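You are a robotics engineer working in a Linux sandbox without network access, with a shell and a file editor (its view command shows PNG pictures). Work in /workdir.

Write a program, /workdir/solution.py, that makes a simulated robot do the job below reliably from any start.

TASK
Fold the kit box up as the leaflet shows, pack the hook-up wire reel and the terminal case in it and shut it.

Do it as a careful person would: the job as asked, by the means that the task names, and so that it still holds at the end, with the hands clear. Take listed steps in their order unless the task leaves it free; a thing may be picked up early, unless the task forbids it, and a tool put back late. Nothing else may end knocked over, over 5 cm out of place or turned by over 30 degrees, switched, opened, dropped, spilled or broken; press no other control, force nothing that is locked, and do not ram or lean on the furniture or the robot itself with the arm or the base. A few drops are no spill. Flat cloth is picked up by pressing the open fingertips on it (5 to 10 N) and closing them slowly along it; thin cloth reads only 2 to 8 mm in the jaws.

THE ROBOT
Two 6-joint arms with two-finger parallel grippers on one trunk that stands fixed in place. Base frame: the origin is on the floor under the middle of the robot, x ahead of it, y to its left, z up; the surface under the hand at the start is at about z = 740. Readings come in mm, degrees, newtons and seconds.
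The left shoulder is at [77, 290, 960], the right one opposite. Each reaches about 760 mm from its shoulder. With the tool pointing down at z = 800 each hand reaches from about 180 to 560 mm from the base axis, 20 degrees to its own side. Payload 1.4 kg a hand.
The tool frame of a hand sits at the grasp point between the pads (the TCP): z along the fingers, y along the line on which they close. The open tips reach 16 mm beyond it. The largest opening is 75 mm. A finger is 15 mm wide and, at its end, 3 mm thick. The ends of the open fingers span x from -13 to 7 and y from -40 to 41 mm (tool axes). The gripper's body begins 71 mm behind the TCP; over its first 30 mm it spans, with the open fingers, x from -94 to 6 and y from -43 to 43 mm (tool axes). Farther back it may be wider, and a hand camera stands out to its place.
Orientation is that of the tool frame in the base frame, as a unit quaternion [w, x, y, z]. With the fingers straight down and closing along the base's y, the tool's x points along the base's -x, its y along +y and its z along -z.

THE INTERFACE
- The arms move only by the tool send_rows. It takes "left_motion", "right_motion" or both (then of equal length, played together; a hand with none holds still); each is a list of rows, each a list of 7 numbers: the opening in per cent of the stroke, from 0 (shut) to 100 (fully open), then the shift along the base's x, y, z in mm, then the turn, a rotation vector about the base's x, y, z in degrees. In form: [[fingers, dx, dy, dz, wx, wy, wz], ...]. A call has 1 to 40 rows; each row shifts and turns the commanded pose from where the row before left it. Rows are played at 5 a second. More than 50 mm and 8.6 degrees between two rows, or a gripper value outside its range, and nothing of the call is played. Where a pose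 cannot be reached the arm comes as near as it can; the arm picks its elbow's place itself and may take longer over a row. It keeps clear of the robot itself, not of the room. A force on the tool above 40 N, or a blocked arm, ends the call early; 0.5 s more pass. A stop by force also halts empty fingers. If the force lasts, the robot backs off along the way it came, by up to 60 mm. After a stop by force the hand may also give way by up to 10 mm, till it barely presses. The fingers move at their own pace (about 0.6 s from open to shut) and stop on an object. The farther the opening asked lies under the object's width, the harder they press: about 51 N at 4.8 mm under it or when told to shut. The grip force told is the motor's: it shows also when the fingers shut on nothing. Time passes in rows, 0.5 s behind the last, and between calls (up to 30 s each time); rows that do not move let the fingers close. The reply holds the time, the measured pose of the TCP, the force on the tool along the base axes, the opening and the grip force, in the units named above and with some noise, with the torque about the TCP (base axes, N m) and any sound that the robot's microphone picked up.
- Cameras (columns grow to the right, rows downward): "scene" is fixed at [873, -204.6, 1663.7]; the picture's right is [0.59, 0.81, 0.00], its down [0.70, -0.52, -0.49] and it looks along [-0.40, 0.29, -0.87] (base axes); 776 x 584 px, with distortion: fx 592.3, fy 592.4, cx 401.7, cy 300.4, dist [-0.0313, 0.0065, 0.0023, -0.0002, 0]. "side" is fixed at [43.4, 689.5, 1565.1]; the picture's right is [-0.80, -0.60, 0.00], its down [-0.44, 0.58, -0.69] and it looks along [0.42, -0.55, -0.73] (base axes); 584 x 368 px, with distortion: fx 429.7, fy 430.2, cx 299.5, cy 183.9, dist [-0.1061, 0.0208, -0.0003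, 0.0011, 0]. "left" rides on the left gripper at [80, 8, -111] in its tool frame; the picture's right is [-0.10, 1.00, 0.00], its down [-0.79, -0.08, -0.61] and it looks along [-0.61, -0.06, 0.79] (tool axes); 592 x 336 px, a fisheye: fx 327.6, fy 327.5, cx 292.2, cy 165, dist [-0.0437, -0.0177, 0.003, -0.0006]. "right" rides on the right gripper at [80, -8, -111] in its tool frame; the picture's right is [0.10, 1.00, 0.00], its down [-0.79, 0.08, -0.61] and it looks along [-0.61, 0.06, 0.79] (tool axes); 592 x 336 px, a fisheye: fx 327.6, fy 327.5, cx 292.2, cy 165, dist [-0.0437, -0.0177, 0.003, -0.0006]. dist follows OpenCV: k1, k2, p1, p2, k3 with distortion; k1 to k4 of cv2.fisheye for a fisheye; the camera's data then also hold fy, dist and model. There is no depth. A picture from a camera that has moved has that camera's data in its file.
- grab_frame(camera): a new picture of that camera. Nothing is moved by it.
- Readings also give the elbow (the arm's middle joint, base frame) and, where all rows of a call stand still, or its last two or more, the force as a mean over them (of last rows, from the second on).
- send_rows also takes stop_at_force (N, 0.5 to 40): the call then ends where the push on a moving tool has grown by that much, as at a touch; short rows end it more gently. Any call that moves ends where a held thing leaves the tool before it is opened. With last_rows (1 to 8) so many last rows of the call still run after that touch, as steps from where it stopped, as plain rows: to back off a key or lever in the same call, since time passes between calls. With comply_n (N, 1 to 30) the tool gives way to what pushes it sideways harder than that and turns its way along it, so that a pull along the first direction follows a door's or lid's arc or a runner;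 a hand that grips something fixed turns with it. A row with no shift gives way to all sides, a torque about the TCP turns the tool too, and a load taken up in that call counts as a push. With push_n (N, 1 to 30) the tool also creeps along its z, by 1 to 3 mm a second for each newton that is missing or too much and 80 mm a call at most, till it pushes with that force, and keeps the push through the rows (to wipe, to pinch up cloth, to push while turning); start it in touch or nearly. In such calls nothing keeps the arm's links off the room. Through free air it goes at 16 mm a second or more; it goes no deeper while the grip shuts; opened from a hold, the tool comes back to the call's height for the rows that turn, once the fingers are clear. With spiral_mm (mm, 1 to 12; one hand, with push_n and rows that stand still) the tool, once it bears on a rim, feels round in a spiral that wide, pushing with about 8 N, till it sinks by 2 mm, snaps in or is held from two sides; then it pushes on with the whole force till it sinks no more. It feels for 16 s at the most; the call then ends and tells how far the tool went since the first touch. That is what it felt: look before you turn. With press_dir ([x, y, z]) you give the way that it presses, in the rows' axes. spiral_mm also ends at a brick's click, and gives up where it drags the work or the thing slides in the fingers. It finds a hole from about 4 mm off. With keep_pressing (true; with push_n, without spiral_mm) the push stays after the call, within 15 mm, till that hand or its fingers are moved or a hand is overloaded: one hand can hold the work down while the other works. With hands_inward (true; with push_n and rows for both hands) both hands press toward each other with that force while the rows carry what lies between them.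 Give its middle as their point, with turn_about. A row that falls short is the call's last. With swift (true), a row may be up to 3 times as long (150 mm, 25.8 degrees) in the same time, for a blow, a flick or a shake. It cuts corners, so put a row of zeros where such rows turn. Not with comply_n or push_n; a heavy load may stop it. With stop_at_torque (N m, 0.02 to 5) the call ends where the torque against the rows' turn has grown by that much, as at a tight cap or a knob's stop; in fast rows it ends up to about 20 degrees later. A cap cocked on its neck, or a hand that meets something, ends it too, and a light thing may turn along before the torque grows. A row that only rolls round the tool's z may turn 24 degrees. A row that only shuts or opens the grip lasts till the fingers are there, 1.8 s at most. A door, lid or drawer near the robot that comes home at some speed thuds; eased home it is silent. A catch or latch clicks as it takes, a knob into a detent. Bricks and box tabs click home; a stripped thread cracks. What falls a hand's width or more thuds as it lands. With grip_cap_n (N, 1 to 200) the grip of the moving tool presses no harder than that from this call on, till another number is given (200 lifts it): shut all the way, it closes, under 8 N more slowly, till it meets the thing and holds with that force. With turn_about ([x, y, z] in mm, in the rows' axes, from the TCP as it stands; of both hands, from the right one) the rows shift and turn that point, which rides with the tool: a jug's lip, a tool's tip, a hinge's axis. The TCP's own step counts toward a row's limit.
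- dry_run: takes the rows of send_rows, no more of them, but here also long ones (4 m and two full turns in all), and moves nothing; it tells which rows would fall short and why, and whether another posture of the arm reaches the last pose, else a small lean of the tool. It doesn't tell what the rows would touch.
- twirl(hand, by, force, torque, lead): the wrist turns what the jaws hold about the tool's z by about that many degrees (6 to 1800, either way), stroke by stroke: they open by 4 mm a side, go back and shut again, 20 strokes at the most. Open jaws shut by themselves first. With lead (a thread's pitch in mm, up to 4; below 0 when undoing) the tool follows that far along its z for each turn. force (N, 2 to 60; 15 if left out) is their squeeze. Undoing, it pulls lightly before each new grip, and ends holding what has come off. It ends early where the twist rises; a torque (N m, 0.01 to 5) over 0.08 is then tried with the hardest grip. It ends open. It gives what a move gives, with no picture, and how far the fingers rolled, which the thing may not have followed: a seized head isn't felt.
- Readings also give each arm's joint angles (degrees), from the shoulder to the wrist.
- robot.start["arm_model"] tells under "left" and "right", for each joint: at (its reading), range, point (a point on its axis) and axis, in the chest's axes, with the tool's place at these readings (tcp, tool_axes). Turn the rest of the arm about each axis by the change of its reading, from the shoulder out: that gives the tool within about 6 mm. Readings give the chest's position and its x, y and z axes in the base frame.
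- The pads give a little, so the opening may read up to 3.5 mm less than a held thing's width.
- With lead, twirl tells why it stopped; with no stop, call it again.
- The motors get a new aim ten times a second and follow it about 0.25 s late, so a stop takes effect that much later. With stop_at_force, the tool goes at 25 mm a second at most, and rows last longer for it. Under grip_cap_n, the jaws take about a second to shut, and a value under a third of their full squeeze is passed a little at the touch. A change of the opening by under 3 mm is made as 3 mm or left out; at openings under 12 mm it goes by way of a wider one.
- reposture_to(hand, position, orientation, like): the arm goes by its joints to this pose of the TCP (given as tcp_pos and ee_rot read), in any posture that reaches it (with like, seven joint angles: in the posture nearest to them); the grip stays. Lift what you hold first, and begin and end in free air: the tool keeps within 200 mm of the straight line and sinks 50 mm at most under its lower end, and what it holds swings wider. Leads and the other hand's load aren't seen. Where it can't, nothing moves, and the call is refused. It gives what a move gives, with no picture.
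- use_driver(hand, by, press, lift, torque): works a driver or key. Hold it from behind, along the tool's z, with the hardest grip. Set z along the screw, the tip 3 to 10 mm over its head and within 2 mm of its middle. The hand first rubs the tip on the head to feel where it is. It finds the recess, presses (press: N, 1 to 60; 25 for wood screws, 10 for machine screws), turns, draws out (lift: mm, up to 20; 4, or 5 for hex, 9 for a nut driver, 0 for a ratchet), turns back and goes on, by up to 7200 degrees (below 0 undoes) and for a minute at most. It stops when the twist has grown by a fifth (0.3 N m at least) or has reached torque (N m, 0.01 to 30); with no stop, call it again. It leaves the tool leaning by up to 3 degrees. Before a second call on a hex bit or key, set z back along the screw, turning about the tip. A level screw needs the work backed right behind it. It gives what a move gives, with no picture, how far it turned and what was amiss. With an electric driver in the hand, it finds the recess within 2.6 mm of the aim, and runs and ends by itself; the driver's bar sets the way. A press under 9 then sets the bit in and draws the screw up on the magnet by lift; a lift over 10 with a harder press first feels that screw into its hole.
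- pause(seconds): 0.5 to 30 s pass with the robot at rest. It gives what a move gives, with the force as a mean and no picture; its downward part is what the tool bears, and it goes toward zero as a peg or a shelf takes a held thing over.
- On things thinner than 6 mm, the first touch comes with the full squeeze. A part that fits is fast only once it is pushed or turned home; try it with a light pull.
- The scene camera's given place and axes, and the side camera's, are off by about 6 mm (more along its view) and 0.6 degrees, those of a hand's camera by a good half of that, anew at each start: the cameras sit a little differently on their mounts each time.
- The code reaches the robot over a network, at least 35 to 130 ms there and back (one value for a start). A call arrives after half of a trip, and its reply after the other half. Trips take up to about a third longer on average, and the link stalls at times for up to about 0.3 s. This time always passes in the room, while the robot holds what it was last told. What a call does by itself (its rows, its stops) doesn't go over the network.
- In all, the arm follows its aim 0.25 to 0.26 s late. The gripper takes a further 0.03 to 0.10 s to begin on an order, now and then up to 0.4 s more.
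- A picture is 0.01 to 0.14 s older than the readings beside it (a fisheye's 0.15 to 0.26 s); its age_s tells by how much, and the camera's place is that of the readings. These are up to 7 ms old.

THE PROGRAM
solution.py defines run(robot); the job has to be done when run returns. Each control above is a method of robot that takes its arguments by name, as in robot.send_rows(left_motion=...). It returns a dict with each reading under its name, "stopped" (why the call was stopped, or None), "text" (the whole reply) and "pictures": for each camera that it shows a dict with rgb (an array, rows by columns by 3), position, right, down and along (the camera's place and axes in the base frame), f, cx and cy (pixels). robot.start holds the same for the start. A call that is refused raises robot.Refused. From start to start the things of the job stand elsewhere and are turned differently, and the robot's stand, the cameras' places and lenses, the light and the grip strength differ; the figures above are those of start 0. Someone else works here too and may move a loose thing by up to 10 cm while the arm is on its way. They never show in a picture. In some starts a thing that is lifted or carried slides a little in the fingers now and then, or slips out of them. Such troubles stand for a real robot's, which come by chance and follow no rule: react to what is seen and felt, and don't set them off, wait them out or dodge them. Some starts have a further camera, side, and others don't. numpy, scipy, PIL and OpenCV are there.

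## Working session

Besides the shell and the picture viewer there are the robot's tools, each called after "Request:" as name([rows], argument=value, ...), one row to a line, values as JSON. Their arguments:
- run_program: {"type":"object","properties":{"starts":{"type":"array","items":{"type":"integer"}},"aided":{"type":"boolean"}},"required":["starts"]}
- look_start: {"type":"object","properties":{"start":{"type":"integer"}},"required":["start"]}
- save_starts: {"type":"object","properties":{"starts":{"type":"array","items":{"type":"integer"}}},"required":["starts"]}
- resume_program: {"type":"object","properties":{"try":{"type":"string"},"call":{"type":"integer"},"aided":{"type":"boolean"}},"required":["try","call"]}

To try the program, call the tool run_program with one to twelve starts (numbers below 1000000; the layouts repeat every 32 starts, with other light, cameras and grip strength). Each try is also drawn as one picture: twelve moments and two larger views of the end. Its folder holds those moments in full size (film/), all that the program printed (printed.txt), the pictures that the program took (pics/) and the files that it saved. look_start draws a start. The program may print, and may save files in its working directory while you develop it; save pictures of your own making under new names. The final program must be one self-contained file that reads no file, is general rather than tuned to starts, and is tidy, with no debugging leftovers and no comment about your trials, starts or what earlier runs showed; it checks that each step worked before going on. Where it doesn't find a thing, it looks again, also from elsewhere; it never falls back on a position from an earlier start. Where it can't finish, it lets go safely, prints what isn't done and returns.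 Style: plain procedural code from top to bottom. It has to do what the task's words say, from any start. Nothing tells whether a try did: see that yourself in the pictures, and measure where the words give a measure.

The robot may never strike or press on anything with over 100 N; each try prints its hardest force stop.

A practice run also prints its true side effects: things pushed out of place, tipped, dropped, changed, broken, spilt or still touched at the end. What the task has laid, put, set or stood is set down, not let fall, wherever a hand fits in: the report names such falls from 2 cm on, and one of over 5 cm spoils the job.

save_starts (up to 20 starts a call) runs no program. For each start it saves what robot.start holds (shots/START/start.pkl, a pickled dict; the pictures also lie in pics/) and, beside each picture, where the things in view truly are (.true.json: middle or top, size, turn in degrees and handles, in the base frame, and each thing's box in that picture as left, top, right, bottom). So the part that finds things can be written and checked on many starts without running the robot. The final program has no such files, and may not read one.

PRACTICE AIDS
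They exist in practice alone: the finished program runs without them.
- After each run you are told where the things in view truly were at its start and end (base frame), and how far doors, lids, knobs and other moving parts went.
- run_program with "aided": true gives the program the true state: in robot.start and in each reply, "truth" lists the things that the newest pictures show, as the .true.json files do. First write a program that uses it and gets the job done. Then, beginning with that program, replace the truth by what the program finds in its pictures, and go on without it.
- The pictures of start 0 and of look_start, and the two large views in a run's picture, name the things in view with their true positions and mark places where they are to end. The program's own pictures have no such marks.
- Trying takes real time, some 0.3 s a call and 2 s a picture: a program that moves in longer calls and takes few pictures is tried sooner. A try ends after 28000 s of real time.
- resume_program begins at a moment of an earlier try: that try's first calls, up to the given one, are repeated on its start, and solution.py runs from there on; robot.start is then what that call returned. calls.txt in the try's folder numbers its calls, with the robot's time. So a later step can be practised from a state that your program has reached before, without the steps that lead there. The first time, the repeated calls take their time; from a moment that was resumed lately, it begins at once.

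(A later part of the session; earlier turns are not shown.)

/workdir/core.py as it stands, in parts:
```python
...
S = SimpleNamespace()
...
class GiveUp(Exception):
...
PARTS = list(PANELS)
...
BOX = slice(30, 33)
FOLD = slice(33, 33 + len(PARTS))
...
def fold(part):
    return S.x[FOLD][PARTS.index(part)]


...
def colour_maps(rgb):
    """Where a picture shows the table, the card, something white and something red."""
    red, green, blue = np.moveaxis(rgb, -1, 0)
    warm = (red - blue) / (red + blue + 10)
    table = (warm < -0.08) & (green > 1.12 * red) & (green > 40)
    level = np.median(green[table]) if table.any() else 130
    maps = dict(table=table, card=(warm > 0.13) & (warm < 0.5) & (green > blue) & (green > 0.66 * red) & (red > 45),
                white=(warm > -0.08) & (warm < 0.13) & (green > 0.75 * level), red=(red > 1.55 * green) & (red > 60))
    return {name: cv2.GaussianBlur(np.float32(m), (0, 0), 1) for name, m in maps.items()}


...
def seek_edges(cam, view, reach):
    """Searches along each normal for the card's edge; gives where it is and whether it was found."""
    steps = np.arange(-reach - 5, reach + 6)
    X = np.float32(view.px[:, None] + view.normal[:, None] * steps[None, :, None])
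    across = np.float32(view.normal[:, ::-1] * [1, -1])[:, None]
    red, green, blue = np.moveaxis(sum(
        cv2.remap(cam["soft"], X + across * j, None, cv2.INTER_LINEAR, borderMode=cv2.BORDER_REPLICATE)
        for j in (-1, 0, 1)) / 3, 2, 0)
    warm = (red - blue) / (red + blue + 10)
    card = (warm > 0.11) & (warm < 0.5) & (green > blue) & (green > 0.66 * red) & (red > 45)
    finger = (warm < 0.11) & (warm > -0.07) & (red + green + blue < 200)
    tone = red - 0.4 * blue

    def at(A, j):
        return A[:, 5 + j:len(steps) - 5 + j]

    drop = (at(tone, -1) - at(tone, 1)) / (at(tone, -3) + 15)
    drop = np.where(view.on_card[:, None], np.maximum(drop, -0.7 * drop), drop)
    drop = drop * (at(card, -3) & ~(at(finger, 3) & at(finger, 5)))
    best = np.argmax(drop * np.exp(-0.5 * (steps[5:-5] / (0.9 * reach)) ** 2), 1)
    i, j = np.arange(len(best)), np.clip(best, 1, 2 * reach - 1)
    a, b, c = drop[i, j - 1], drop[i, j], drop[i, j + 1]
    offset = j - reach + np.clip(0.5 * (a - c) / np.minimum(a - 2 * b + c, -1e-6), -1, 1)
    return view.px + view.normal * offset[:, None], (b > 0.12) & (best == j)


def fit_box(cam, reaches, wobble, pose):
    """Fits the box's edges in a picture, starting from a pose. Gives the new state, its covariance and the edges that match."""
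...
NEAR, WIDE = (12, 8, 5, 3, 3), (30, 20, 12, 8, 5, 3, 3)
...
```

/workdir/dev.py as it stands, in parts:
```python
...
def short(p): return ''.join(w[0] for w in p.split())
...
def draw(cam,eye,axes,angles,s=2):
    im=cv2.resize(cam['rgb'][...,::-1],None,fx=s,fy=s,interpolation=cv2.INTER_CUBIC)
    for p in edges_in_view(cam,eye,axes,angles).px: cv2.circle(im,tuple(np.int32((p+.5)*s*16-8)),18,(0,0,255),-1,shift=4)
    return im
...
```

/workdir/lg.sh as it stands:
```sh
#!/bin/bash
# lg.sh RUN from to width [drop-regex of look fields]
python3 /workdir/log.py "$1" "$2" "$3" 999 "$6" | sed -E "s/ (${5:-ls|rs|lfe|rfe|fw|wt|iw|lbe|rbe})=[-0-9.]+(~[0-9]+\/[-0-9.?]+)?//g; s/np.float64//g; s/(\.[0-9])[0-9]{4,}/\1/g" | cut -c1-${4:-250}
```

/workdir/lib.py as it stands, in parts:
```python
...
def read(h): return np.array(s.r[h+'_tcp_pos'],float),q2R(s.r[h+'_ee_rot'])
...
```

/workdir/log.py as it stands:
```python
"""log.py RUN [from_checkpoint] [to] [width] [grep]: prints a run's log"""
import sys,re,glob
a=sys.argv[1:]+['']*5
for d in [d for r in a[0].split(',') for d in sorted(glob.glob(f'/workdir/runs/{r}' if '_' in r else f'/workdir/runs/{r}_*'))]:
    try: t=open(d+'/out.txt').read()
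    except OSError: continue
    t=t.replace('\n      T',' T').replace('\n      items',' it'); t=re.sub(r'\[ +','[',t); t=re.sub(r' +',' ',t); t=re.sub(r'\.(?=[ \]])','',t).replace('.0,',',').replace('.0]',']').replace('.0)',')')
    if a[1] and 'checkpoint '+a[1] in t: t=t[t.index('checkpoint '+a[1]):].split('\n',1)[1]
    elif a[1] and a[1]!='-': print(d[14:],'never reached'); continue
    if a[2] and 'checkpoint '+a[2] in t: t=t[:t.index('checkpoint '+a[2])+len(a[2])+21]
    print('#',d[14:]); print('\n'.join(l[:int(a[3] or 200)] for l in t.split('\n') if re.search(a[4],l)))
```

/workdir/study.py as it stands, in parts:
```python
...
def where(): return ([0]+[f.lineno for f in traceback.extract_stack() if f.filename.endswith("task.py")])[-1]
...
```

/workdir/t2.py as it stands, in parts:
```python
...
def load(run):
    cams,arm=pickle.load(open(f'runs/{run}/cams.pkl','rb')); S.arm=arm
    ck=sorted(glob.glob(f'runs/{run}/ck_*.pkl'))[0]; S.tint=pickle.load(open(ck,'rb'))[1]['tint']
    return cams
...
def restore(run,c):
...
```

Request:
resume_program(try="061_start5", call=241, aided=true)

```text
start 5: the program ran to its end; ended at 825 s after 201 calls; force stops 0; side effects: none; picture: runs/063_start5/film.png
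truly, at the start (base frame, mm): kit box middle [433.0, 45.0, 741.0], turned -103.0 degrees; hook-up wire reel middle [353.0, -128.0, 749.0], turned -95.0 degrees; kit box inside top [434.0, 45.0, 743.0], turned -103.0 degrees; terminal case middle [318.0, 271.0, 749.0], turned -81.0 degrees; kit box right front ear middle [319.0, -37.0, 741.0], turned to -0.0 degrees (shut 90.0, open 0.0); kit box right side middle [409.0, -58.0, 741.0], turned to -0.0 degrees (shut 90.0, open 0.0); kit box front wall middle [344.0, 65.0, 741.0], turned to -0.0 degrees (shut 90.0, open 0.0); kit box wall top middle [317.0, 72.0, 741.0], turned to -0.0 degrees (shut 90.0, open 0.0); kit box right back ear middle [497.0, -78.0, 741.0], turned to 0.0 degrees (shut 90.0, open 0.0); kit box inner wall middle [291.0, 78.0, 741.0], turned to 0.0 degrees (shut 90.0, open 0.0); kit box left front ear middle [366.0, 169.0, 741.0], turned to -0.0 degrees (shut 90.0, open 0.0); kit box back wall middle [521.0, 25.0, 741.0], turned to -0.0 degrees (shut 90.0, open 0.0); kit box left side middle [456.0, 148.0, 741.0], turned to -0.0 degrees (shut 90.0, open 0.0); kit box right lid wing middle [586.0, -87.0, 741.0], turned to 0.0 degrees (shut 90.0, open 0.0); kit box lid middle [604.0, 6.0, 741.0], turned to -0.0 degrees (shut 90.0, open 0.0); kit box left back ear middle [544.0, 128.0, 741.0], turned to 0.0 degrees (shut 90.0, open 0.0)
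truly, at the end (base frame, mm): kit box middle [304.0, -4.0, 741.0], turned -101.0 degrees; hook-up wire reel middle [298.0, -34.0, 752.0], turned -85.0 degrees; kit box inside top [306.0, -4.0, 743.0], turned -101.0 degrees; terminal case middle [311.0, 26.0, 752.0], turned -100.0 degrees; kit box right lid wing middle [365.0, -98.0, 839.0], turned to 78.2 degrees (shut 90.0, open 0.0); kit box right side middle [289.0, -84.0, 766.0], turned to 89.3 degrees (shut 90.0, open 0.0); kit box left lid wing middle [395.0, 61.0, 839.0], turned to 78.8 degrees (shut 90.0, open 0.0); kit box left side middle [320.0, 75.0, 766.0], turned to 91.2 degrees (shut 90.0, open 0.0); kit box right back ear middle [358.0, -70.0, 766.0], turned to 86.0 degrees (shut 90.0, open 0.0); kit box lid flap middle [374.0, -17.0, 904.0], turned to 68.8 degrees (shut 90.0, open 0.0); kit box lid middle [397.0, -22.0, 838.0], turned to 48.6 degrees (shut 90.0, open 0.0); kit box wall top middle [242.0, 8.0, 789.0], turned to 91.5 degrees (shut 90.0, open 0.0); kit box left back ear middle [378.0, 37.0, 765.0], turned to 87.8 degrees (shut 90.0, open 0.0); kit box front wall middle [239.0, 8.0, 766.0], turned to 89.4 degrees (shut 90.0, open 0.0); kit box inner wall middle [246.0, 7.0, 766.0], turned to 87.7 degrees (shut 90.0, open 0.0); orange workshop t-shirt middle [559.0, -438.0, 776.0], its own corners (two of the hem, then the upper outer ends) [[564.0, -358.0, 742.0], [582.0, -434.0, 741.0], [461.0, -455.0, 741.0], [632.0, -378.0, 743.0]], the middle of its top edge [507.0, -529.0, 742.0], 17% lying open
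truly, parts that move: kit box right front ear turns from 90 (shut) to 0 (open) degrees: -0 at the start, -0 to 89.6 on the way, 89.6 at the end; kit box right side turns from 90 (shut) to 0 (open) degrees: -0 at the start, -0 to 89.5 on the way, 89.3 at the end; kit box front wall turns from 90 (shut) to 0 (open) degrees: -0 at the start, -0 to 90 on the way, 89.4 at the end; kit box wall top turns from 90 (shut) to 0 (open) degrees: -0 at the start, -0 to 91.7 on the way, 91.5 at the end; kit box right back ear turns from 90 (shut) to 0 (open) degrees: 0 at the start, 0 to 89.6 on the way, 86 at the end; kit box inner wall turns from 90 (shut) to 0 (open) degrees: 0 at the start, 0 to 87.7 on the way, 87.7 at the end; kit box left front ear turns from 90 (shut) to 0 (open) degrees: -0 at the start, -0 to 89.6 on the way, 89.6 at the end; kit box back wall turns from 90 (shut) to 0 (open) degrees: -0 at the start, -0.7 to 90.1 on the way, 46.2 at the end
```

```bash
cd /workdir; ./lg.sh 063 "" finish 215
```

```text
# 063_start5
resumed ('061_start5', 'lock_front')
[244] look l 146/250 off0.04 box [455.5 -41.4 -0.8] err [-0.5 1.6 0.2]
[247] lifted l: tip[-30.1 85.2 73.3] lag[-2.1 3.7 1.3] F[0.7 -0.5 -1.3] w2.0 T box=(374, -12, 788, 0, 1)
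[250] under l: tip[-30.5 85.3 73.3] lag[-2.5 3.8 1.3] F[0.4 0.3 -0.4] w2.0 r: tip[209.4 -92.9 49 ] lag[0.4 -0.7 1.3] F[-0.7 0 0.2] w46.9 T 
[254] up l: tip[-28.6 82.4 24.4] lag[-0.6 0.9 0.4] F[0.9 0.7 12.5] w2.0 r: tip[37.1 -101.8 120.4] lag[-7.5 1 -0.8] F[2.4 1.3 -0.1] w43.9 T bw=90.1 l=8.5 rlw=4.4 box=(376, -15, 742, 0, 0)
[256] pinched l: tip[-29.8 82.6 24 ] lag[-1.8 1.1 0 ] F[-0.5 0.6 13.1] w2.3 r: tip[64 -103.3 127.1] lag[0.3 -1.3 -5.8] F[2.9 0.9 0.1] w2.0 T bw=87.2 l=4.0 rlw=-1.5 box=(372, -16, 744, -2, 2)
[259] look l 86/267 off0.01 box [371.6 -18.6 -3.7] err [1.6 -2.6 -0.7] bw=87~2/86.3 l=1~2/4.5 rlw=-0~0/-2.3
[263] pinched l: tip[65.4 103.3 131.5] lag[-2.8 1.3 -1.4] F[-1.1 -0.5 0.3] w2.0 r: tip[68.4 -96.6 126.8] lag[-4.6 -2 -6.1] F[1.3 1.1 0.4] w2.0 T bw=84.2 l=5.6 rlw=-3.4 box=(365, -15, 744, -4, 2)
[265] creased l: tip[32.9 101.7 101 ] lag[-1 -0.3 -1.2] F[0.6 -1.4 4.4] w2.0 r: tip[32.7 -102 96.1] lag[-1.2 -0 -6.1] F[0.3 2.5 1.3] w2.0 T bw=50.4 llw=1.5 l=83.0 box=(360, -12, 741, -6, 0)
[269] let go l: tip[97.7 146.1 159.2] lag[-2.8 2.4 -2.8] F[0.4 -1.3 -0.7] w30.0 r: tip[99.6 -143.4 162.1] lag[-0.8 0.3 0.1] F[1 -1.3 -1.3] w30.0 T bw=44.1 llw=-0.2 l=42.8 rlw=-0.2 box=(370, -16, 741, -3, 0)
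[272] look l 111/240 off0.00 box [370.6 -15.1 -3.2] err [0.6 0.9 -0.2] bw=43~1/44.1 l=42~1/42.8
[273] look r 111/291 off0.00 box [370.6 -14.6 -3.3] err [0.6 1.4 -0.3] bw=43~1/44.1 l=42~1/42.8
== checkpoint crease_lid call 273 t=526.4 cpu=2
[276] pinched l: tip[-88 108.5 177.5] lag[-1 2.3 2.6] F[0.5 0.9 -0.7] w74.9 r: tip[111.6 -43.8 161.8] lag[-0.4 1.2 -2.4] F[0.3 0.6 1.2] w2.3 T bw=43.0 lf=-1.2 box=(370, -17, 741, -3, 0)
[281] pinched l: tip[87 102.9 120.3] lag[-1.7 0.9 -0.9] F[0 1.4 0.7] w2.0 r: tip[84.5 -45 165.8] lag[0.8 -0 -2.2] F[0.7 -1.4 -2.2] w2.3 T bw=47.4 l=47.7 lf=-0.1 box=(371, -19, 742, 1, 0)
[283] twisted l: tip[67 60.8 119.4] lag[-1.5 -1.5 0.3] F[-0.1 1.4 0 ] w2.0 r: tip[85.6 -45.4 165.3] lag[1.8 -0.4 -2.6] F[1 0.1 -0.9] w2.3 T bw=45.8 llw=124.5 l=50.0 box=(372, -19, 742, 0, 0)
[288] regrip l: tip[83.3 102.1 112.6] lag[-1.1 0.1 3.4] F[1.4 1 -0.4] w43.6 r: tip[85.3 -44.6 166.1] lag[1.5 0.4 -1.9] F[1.1 0 -0.7] w2.3 T llw=72.8 l=49.0 box=(372, -18, 742, 0, 0)
[290] swept l: tip[76.4 54.4 111.7] lag[-2 0.4 3.1] F[0.9 2.1 0.6] w30.7 r: tip[83.6 -43.4 167.7] lag[-0.1 1.6 -0.3] F[0.3 -1.9 -0.3] w2.3 T bw=48.0 llw=134.8 l=48.2 box=(373, -17, 742, 1, 1)
[292] !! ['stopped in row 8 (left hand): the held thing left the tool; the commanded pose is now the measured one']
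[293] squeezed 2.5 l: tip[83.7 48.7 109.5] lag[-0.4 0.7 0.3] F[-0.3 0.3 0 ] w13.5 r: tip[84.6 -45.8 165.8] lag[0.8 -0.8 -2.2] F[1.1 -0.6 -0.6] w2.6 T bw=46.0 llw=158.1 l=49.1 box=(370, -20, 742, 0, 1)
[297] let go l: tip[80.7 135.2 106.8] lag[-0.2 0.2 -2 ] F[-2.1 -1.1 -0.4] w45.5 T llw=78.6 l=48.1 box=(372, -20, 741, -1, 0)
[301] look l 66/290 off0.02 box [380.9 -19.2 -1.2] err [8.9 0.8 -0.2] bw=43~2/46.0 l=42~3/48.1 llw=92~2/78.6
[302] look r 85/299 off0.00 box [373.5 -17.3 -1.7] err [1.5 2.7 -0.7] bw=43~1/46.0 l=46~1/48.1 llw=91~1/78.6
== checkpoint fold_wingL call 302 t=582.7 cpu=4
[305] pinched l: tip[101.4 45.1 163.3] lag[-0.4 0.1 -1.6] F[-0.1 0.4 1.6] w2.0 r: tip[-81 -115.9 171.7] lag[-1 -0.7 -3.3] F[0.1 -1.1 -1 ] w74.6 T bw=43.3 l=45.8 box=(370, -18, 742, -2, 0)
[310] pinched l: tip[83.2 46.1 165.6] lag[-0.5 1.1 -2.4] F[1.8 0.6 -1.3] w2.0 r: tip[86.7 -102.8 116.3] lag[-1.9 -0.8 -4.9] F[-0.5 -0.6 1 ] w2.6 T bw=46.0 l=48.7 box=(368, -14, 742, 0, 0)
[312] twisted l: tip[85.2 45.1 165.6] lag[1.4 0.1 -2.3] F[2.1 0.5 -0.9] w2.0 r: tip[67.9 -62.2 116.6] lag[-0.6 0.1 -2.5] F[-0.7 -1.6 0.2] w2.6 T l=49.8 rlw=124.9 box=(371, -16, 742, 0, 0)
[317] regrip l: tip[83.9 44.8 166.5] lag[0.2 -0.2 -1.5] F[1.1 0.3 -0.1] w2.0 r: tip[84.6 -101.8 107.9] lag[0.2 0.2 -1.3] F[2.3 -0.9 -0.2] w43.6 T l=48.5 rlw=73.2 box=(371, -17, 742, 0, 0)
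[319] swept l: tip[82.5 44.1 167.5] lag[-1.2 -0.9 -0.5] F[1.4 2.2 -0.3] w2.0 r: tip[77.8 -53.1 108.8] lag[-0.6 0.9 0.2] F[1.3 -2.5 -1.3] w32.0 T bw=47.7 l=49.2 lf=-2.1 rlw=139.6 box=(373, -18, 742, 0, 0)
[321] !! ['stopped in row 8 (right hand): the held thing left the tool; the commanded pose is now the measured one']
[322] squeezed 3.1 l: tip[84.4 46.6 166.5] lag[0.6 1.6 -1.5] F[-0.1 -0.2 0 ] w2.6 r: tip[83.4 -49.8 107.9] lag[-0.7 -1.8 -1.3] F[-0.7 -0.2 0.9] w12.5 T bw=46.0 lf=0.4 rlw=160.3 box=(369, -14, 742, 0, 0)
[326] let go r: tip[79.1 -135.8 106.5] lag[-1.8 -0.8 -2.4] F[-0.7 1 0 ] w45.5 T l=48.0 rlw=82.1 box=(373, -13, 741, 1, 0)
[330] look l 105/279 off0.00 box [373.1 -11.7 0.8] err [0.1 1.3 -0.2] bw=47~1/45.9 l=47~1/48.0 llw=91~1/78.6 rlw=86~2/82.1
[331] look r 65/262 off0.00 box [372.9 -11.5 0.6] err [-0.1 1.5 -0.4] bw=47~1/45.9 l=47~1/48.0 llw=90~1/78.6 rlw=87~2/82.1
== checkpoint fold_wingR call 331 t=642.9 cpu=5
[334] pinched l: tip[89 13.2 168.5] lag[0.3 1.2 -3.4] F[0.9 0.4 1.5] w2.6 r: tip[-83.1 -116.8 171.6] lag[1.2 1 -3.2] F[-0.6 -1.3 0.2] w74.6 T l=49.0 lf=-1.6
[337] regrip l: tip[83.9 13.6 168.7] lag[0.7 1.6 -4.2] F[1.4 -1.2 -0.5] w2.6 r: tip[81.9 -102.3 110.4] lag[-2.5 -0.3 1.2] F[0.5 0.1 -0.4] w42.6 T bw=45.2 l=50.6 lf=-0.6 box=(370, -16, 742, 0, 0)
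[339] swept l: tip[82.6 4.9 174.8] lag[-0.6 -7.1 1.9] F[0.4 0.4 -0.7] w2.6 r: tip[76.9 -47.6 110.7] lag[-1.6 6.4 2.1] F[0.8 -1.8 -0.8] w31.0 T bw=47.1 l=49.3 lf=-1.4 rlw=141.9 box=(375, -28, 745, -1, 2)
[341] !! ['stopped in row 8 (right hand): the held thing left the tool; the commanded pose is now the measured one']
[342] !! ['stopped in row 6 (right hand): the held thing left the tool; the commanded pose is now the measured one']
[343] squeezed 1.5 l: tip[84.3 8.4 174.6] lag[1.1 -3.6 1.7] F[2.3 -1.3 -0.5] w2.6 r: tip[83.8 -45.5 109.6] lag[-0.3 2.5 0.4] F[-1.5 2 0.8] w13.9 T l=46.9 lf=0.4 rlw=164.0 box=(372, -24, 744, 0, 2)
[345] twisted l: tip[179.1 13.5 121.5] lag[5 1.5 11.6] F[-1.4 0.1 2.9] w2.6 r: tip[149.7 -46.2 70.4] lag[-2 1.8 0.6] F[0 1.1 -1.3] w13.9 T bw=33.4 l=38.0 lf=117.4 rlw=162.9 box=(329, -46, 766, -3, 18)
[348] back l: tip[74.1 10.9 170.6] lag[1.5 -1.1 6.6] F[1.1 -1.2 0.2] w2.6 r: tip[81.2 -49.9 103.8] lag[-3 -1.9 -5.4] F[1.9 0.2 -1.9] w13.9 T bw=44.9 l=46.5 lf=71.7 box=(399, -28, 745, -1, 2)
[352] let go l: tip[27.3 52.4 174 ] lag[-1.1 1.8 -2.7] F[0.7 -0.6 -1.2] w29.4 r: tip[81.4 -134.8 107.3] lag[0.5 0.2 -1.5] F[-0.8 1.9 -0.4] w45.5 T l=47.5 lf=68.9 rlw=78.1 box=(405, -23, 741, 0, 0)
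[357] look l 113/229 off0.00 box [404.5 -21.4 -0.4] err [-0.5 1.6 -0.4] bw=50~1/45.5 l=45~2/47.5 llw=90~1/78.6 rlw=86~1/78.1 lf=66~6/68.9
[358] look r 78/219 off0.00 box [404.6 -21.6 -0.5] err [-0.4 1.4 -0.5] bw=50~1/45.5 l=44~1/47.5 llw=90~1/78.6 rlw=86~1/78.1 lf=66~6/68.9
== checkpoint fold_flap call 358 t=695.8 cpu=6 it [([298, -288, 749], -19, 0), ([318, 271, 749], 9, 0)]
[360] hook-up wire reel [296.4 -289.6 -34.9] [65, 30, 0] it [([298, -288, 749], -19, 0), ([318, 271, 749], 9, 0)]
[362] hook-up wire reel [294.7 -289.6 -34.9] [30, 0] it [([298, -288, 749], -19, 0), ([318, 271, 749], 9, 0)]
[364] hook-up wire reel [296.4 -289.1 -34.8] [0] it [([402, -53, 752], 16, 0), ([318, 271, 749], 9, 0)]
[373] packed [-1.8 -26.1]
== checkpoint packreel call 373 t=716.2 cpu=7 it [([402, -53, 752], 16, 0), ([318, 271, 749], 9, 0)]
[375] terminal case [314.9 273.3 8.7] [65, 30, 0] it [([402, -53, 752], 16, 0), ([318, 271, 749], 9, 0)]
[377] terminal case [314 273.8 8.7] [30, 0] it [([402, -53, 752], 16, 0), ([318, 271, 749], 9, 0)]
[379] terminal case [314 272.9 8.7] [0] it [([402, -53, 752], 16, 0), ([402, 9, 752], 0, 0)]
[388] packed [-1.3 27.4]
== checkpoint packcase call 388 t=741.1 cpu=9
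[390] look l 116/234 off0.00 box [404.9 -19.6 0.7] err [0.9 3.4 0.7] bw=50~1/44.0 l=44~1/46.2 llw=90~1/78.6 rlw=86~1/78.2 lf=66~6/68.0
[391] look r 87/216 off0.00 box [404.6 -20.3 0.4] err [0.6 2.7 0.4] bw=50~1/44.0 l=44~1/46.2 llw=89~1/78.6 rlw=86~1/78.2 lf=66~6/68.0
[394] (72, (43.6), 2, 0, 40) l: tip[-70.9 -10.7 28.1] lag[-0.4 -0.7 -1.9] F[-3.2 2 1.9] w0.0 r: tip[74.8 -10.6 64.2] lag[-2.5 -0.1 1.4] F[3.1 -1.3 0.2] w52.8 T bw=79.8 l=46.8 lf=68.0 box=(405, -23, 741, -1, 0)
[396] (88, (45.6), 3, 0, 46) l: tip[-70.8 -10.5 28.1] lag[-0.3 -0.5 -1.9] F[-5.4 2 1.5] w0.0 r: tip[58.8 -10.6 68.1] lag[1.6 -0.1 3.6] F[4.4 -0.2 0.2] w59.1 T bw=88.3 l=43.2 box=(405, -23, 743, -1, 1)
[398] (87, 56, 2, 0.9, 54) l: tip[-70.6 -10.8 28.3] lag[-0.1 -0.8 -1.7] F[-3.8 1.2 1.5] w0.0 r: tip[56.9 -9 76.5] lag[5 1.5 12.2] F[3.9 0.5 2.2] w66.0 T box=(405, -23, 741, -1, 0)
[400] (85, 66, 0.5, 1.2, 56) l: tip[-70.6 -11.2 28.2] lag[-0.1 -1.2 -1.8] F[-2.9 1.3 1.5] w0.0 r: tip[59.8 -8.5 78.9] lag[9.5 2 17.2] F[3.7 -0.5 5 ] w66.0 T 
[404] look l 29/94 off0.12 box [404.4 -20.3 0.3] err [-0.6 2.7 1.3] bw=87~1/89.0 l=70~2/42.7 llw=89~1/78.9 rlw=86~1/78.2 lf=66~2/68.0
[405] look r 15/33 off0.00 box [404.1 -21.1 0.2] err [-0.9 1.9 1.2] bw=87~1/89.0 l=70~1/42.7 llw=89~1/78.9 rlw=86~1/78.2 lf=67~2/68.0
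[407] ((76.6), (69.9), 2) l: tip[-59.1 7 81.2] lag[4 -1 1] F[-0.2 1.7 0.5] w0.0 r: tip[50.9 -8.8 66.1] lag[-2.8 1.7 8.1] F[-0.1 0.7 0.9] w58.4 T bw=74.8 l=51.9 box=(368, -21, 741, 0, 0)
[409] (90, (69.9), 3.8) l: tip[-49.7 7.2 81.8] lag[8.8 -0.8 5.4] F[-1.7 1.5 1.2] w0.0 r: tip[48.9 -8.8 65.8] lag[-4.8 1.7 7.8] F[1.8 -1.1 2 ] w58.1 T bw=70.7 lf=74.4 box=(361, -19, 741, -2, 0)
[411] (104, (69.9), 5.3) l: tip[-33.7 5.2 87 ] lag[19.3 -2.8 13.4] F[-1 0.8 0.9] w0.0 r: tip[37.2 -7.7 63.8] lag[-16.5 2.8 5.8] F[0.5 -0.7 1.1] w58.1 T bw=59.0 l=50.4 lf=70.4 box=(332, -11, 741, -7, 0)
[413] (104, (76.9), 5.3) l: tip[-36.3 5.6 72.7] lag[18.8 -2.4 14.1] F[-1.5 0.8 1.4] w0.0 r: tip[28.5 -8.8 52.3] lag[-23.9 1.7 -3.2] F[1.1 0.3 1.7] w58.1 T bw=37.2 l=65.8 lf=78.9 box=(305, -4, 741, -11, 0)
[415] off l: tip[-80.7 5.8 63.6] lag[0.9 -2.2 2 ] F[1.2 -1.5 -1.2] w0.0 r: tip[35.7 -21.6 33.1] lag[-14.3 -11.1 -20.7] F[-0.8 -0.3 1.2] w58.4 T bw=41.5 l=50.5 lf=68.9 box=(304, -4, 741, -11, 0)
[417] pressed l: tip[-80.8 5.9 63.6] lag[0.8 -2.1 2 ] F[-0 -0.4 -0.9] w0.0 r: tip[34.9 -25.8 25.6] lag[-12.5 -15.3 -24.4] F[1 -0.5 -1.4] w58.4 T bw=46.1 l=48.6
[423] look l 58/292 off0.03 box [581.9 -120.2 3.2] err [277.9 -116.2 14.2] bw=83~2/46.2 l=83~2/48.6 llw=90~3/78.8 rlw=90~3/78.2 lf=90~3/68.8
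[424] SETBACK the box doesn't look as it should ['shut_lid:855', 'view_box:91', 'lk:86', 'look:637'] T
[429] look l 42/230 off0.17 box [512.4 -73 -10.4] err [208.4 -69 0.6] bw=62~3/46.2 l=77~3/48.6 llw=90~3/78.8 rlw=90~3/78.2 lf=90~3/68.8
[430] look r 54/284 off0.26 box [479.3 74.2 15 ] err [175.3 78.2 26 ] bw=59~3/46.2 l=80~3/48.6 llw=90~3/78.8 rlw=88~2/78.2 lf=90~3/68.8
[432] SETBACK the box doesn't look as it should ['shut_lid:852', 'view_box:90', 'lk:86', 'look:637'] T
[437] look l 45/275 off0.35 box [560.4 -130.6 -21.2] err [256.4 -126.6 -10.2] bw=74~3/46.2 l=76~3/48.6 llw=90~2/78.8 rlw=88~2/78.2 lf=90~3/68.8
[438] SETBACK the box doesn't look as it should ['view_box:91', 'lk:86', 'look:637'] T 
FAILED GiveUp('it went wrong too often') ['attempt:875'] T llw=78.8 l=48.6 lf=68.8 rlw=78.2 box=(304, -4, 741, -11, 0)
```

```bash
cd /workdir; cat t2.py; ls runs/063_start5/pics | grep -E "left|right" | grep png | tr '\n' ' '
```

```text
import pickle,sys,glob,json
from dev import *
from PIL import Image
def load(run):
    cams,arm=pickle.load(open(f'runs/{run}/cams.pkl','rb')); S.arm=arm
    ck=sorted(glob.glob(f'runs/{run}/ck_*.pkl'))[0]; S.tint=pickle.load(open(ck,'rb'))[1]['tint']
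    return cams
def pics(run): return sorted(glob.glob(f'runs/{run}/pics/*.png'))
def restore(run,c):
    cam=dict(c['cam']); name=NAME.get(cam['hand'],'scene')
    for f in pics(run):
        if f.endswith(name+'.png'):
            j=json.load(open(f[:-4]+'.json'))
            if np.allclose(j['position'],cam['position'],atol=0.06) and abs(int(f.split('/')[-1].split('_')[0])-c['n'])<=getattr(S,'tol',1000):
                cam['rgb']=np.array(Image.open(f).convert('RGB')); cam['file']=f
    cam['soft']=cv2.GaussianBlur(cam['rgb'].astype(np.float32),(0,0),0.7)*S.tint[name]; cam.update(colour_maps(cam['soft']))
    for h in NAME: S.arm[h].slack=c['slack'][h]
    return cam
if __name__=='__main__':
    run=sys.argv[1]; ims=[]
    for c in load(run):
        if c['tag']!='look': continue
        cam=restore(run,c); S.x,S.P=c['x0'].copy(),c['P0'].copy()
        x,P,m,e=fit_box(cam,WIDE,1,S.x[BOX]); k=PARTS.index('lid')
        print(c['n'],cam['file'][-14:],len(m),len(e),'lid',(m==k).sum(),(e==k).sum(),' '.join(f'{short(p)}={x[FOLD][PARTS.index(p)]:.0f}~{np.sqrt(np.diag(P))[FOLD][PARTS.index(p)]:.0f}/{c["ang"].get(p)}' for p in PARTS[10:]),x[BOX])
        ims.append(draw(cam,*cam['fitted'],x[FOLD],1))
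    cv2.imwrite('v.png',np.vstack([np.hstack(ims[i:i+2]) for i in range(0,len(ims)-1,2)]))
282_right.png 285_left.png 300_left.png 313_left.png 314_right.png 342_left.png 343_right.png 371_left.png 372_right.png 398_left.png 399_right.png 401_right.png 403_right.png 405_right.png 414_right.png 416_left.png 418_left.png 420_left.png 430_left.png 432_left.png 433_right.png 446_left.png 447_right.png 465_left.png 466_right.png 471_left.png 472_right.png 474_left.png 479_left.png 480_right.png 
```

```bash
cd /workdir; cat > t5.py <<'E'
"""t5.py RUN n... : draw kept fits of looks by call number"""
from t2 import *
run=sys.argv[1]; ims=[]
for c in load(run):
    if c['tag']=='look' and str(c['n']) in sys.argv[2:]:
        cam=restore(run,c); ims.append(draw(cam,*cam['fitted'],c['x'][FOLD],1.5)[:,100:800])
cv2.imwrite('v.png',np.vstack([np.hstack(ims[i:i+2]) for i in range(0,len(ims)-1,2)]))
E
python3 t5.py 063_start5 301 302 390 391
```

```text
(no output)
```

View /workdir/v.png

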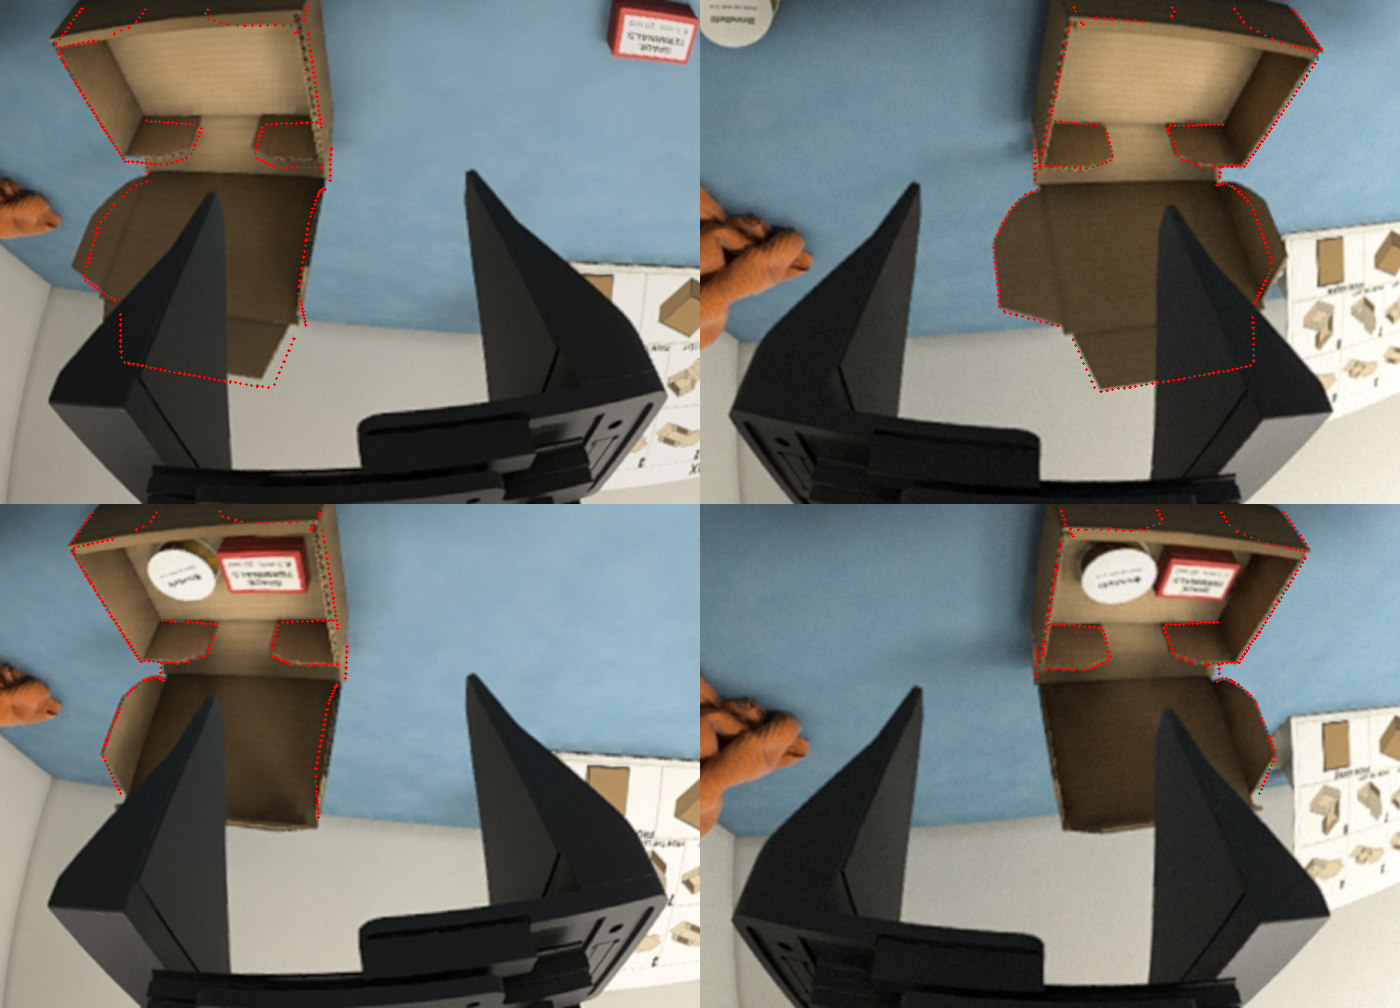

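```bash
cd /workdir; python3 - <<'E'
s=open('core.py').read()
s=s.replace('''    drop = np.where(view.on_card[:, None], np.maximum(drop, -0.7 * drop), drop)
''','''    drop = np.where(view.on_card[:, None], np.maximum(drop, -0.7 * drop), drop)
    shaded = (at(green, -3) < 0.7 * at(green, 3)) & ~at(card, 3)
    drop = np.where(shaded, (at(green, 1) - at(green, -1)) / at(green + 15, 3), drop)
''')
s=s.replace('''(green > 0.66 * red) & (red > 45)
    finger''','''(green > 0.66 * red) & (red > 30)
    finger''')
open('core.py','w').write(s)
E
cat > t6.py <<'E'
"""t6.py RUN n... : refit consecutive looks (pairs) offline"""
from t2 import *
run=sys.argv[1]; ims=[]; last=-9
for c in load(run):
    if c['tag']=='look' and (str(c['n']) in sys.argv[2:] or len(sys.argv)==2):
        cam=restore(run,c)
        if c['n']!=last+1: S.x,S.P=c['x0'].copy(),c['P0'].copy()
        last=c['n']
        S.x,S.P,m,e=fit_box(cam,WIDE,1,S.x[BOX]); sd=np.sqrt(np.diag(S.P))[FOLD]
        b=c['truth'].get('kit box'); err=S.x[BOX]-[*b['centre'][:2],b['yaw']+90] if b else ''
        print(c['n'],len(m),len(e),' '.join(f'{short(p)}={fold(p):.0f}~{sd[PARTS.index(p)]:.0f}/{c["ang"].get(p)}' for p in PARTS[10:]),err)
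        ims.append(draw(cam,*cam['fitted'],S.x[FOLD],1.5)[:,100:800])
cv2.imwrite('v.png',np.vstack([np.hstack(ims[i:i+2]) for i in range(0,len(ims)-1,2)]))
E
python3 t6.py 063_start5 259 272 273 301 302 330 331 357 358 390 391 404 405; python3 - <<'E'
import sys; sys.argv=['x']
from t2 import *
for c in load('063_start5'):
    if c['n'] in (390,391) and c['tag']=='look':
        cam=restore('063_start5',c); s=cam['soft']
        for x,y in (((250,170),(270,200),(240,130),(145,160),(300,170)) if c['n']==390 else ((330,170),(340,200),(435,160),(280,170))): print(s[y,x],end=' ')
        print()
E
```

```text
259 115 260 bw=86~1/86.3 l=3~1/4.5 llw=-0~0/0.2 rlw=-0~0/-2.3 lf=0~0/-0.0 [-0.4 -2.1  1.8]
272 172 240 bw=43~1/44.1 l=43~1/42.8 llw=-0~0/-0.2 rlw=-0~0/-0.2 lf=0~0/0.0 [ 0.8  0.5 -0.1]
273 192 287 bw=44~1/44.1 l=42~1/42.8 llw=-0~0/-0.2 rlw=-0~0/-0.2 lf=0~0/0.0 [ 1.2  0.5 -0.2]
301 146 294 bw=45~1/46.0 l=49~1/48.1 llw=94~2/78.6 rlw=-0~0/-0.2 lf=0~0/0.0 [0.6 0.2 0.5]
302 161 298 bw=45~1/46.0 l=49~1/48.1 llw=92~2/78.6 rlw=-0~0/-0.2 lf=0~0/0.0 [0.6 0.4 0.3]
330 139 289 bw=46~1/45.9 l=49~1/48.0 llw=91~1/78.6 rlw=84~2/82.1 lf=0~0/0.4 [0.5 1.2 0.1]
331 123 266 bw=46~1/45.9 l=48~1/48.0 llw=90~1/78.6 rlw=85~1/82.1 lf=0~0/0.4 [ 0.5  1.  -0.2]
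357 135 237 bw=47~1/45.5 l=49~1/47.5 llw=90~1/78.6 rlw=85~1/78.1 lf=66~6/68.9 [ 0.   1.  -0.1]
358 126 228 bw=47~1/45.5 l=50~1/47.5 llw=89~1/78.6 rlw=87~1/78.1 lf=66~6/68.9 [ 0.2  0.9 -0.3]
390 130 235 bw=50~1/44.0 l=44~1/46.2 llw=89~1/78.6 rlw=86~1/78.2 lf=66~6/68.0 [0.8 2.8 0.9]
391 114 213 bw=50~1/44.0 l=45~1/46.2 llw=89~1/78.6 rlw=86~1/78.2 lf=66~6/68.0 [0.9 2.3 0.6]
404 42 97 bw=85~1/89.0 l=73~1/42.7 llw=89~1/78.9 rlw=86~1/78.2 lf=67~2/68.0 [-0.3  0.2  0.5]
405 11 32 bw=85~1/89.0 l=73~1/42.7 llw=89~1/78.9 rlw=86~1/78.2 lf=67~2/68.0 [-1.2  1.8  0.5]
[78.1 60.8 40.8] [69.2 55.5 37.7] [72.1 56.2 35.6] [116.4  95.7  67.8] [126.5 159.3 177.9] 
[58.3 45.2 27.4] [56.2 43.9 28. ] [64.1 47.4 30.5] [114.  144.  161.3] 
```

```bash
cd /workdir; python3 t6.py 063_start5 301 302 404 405 >/dev/null
```

```text
(no output)
```

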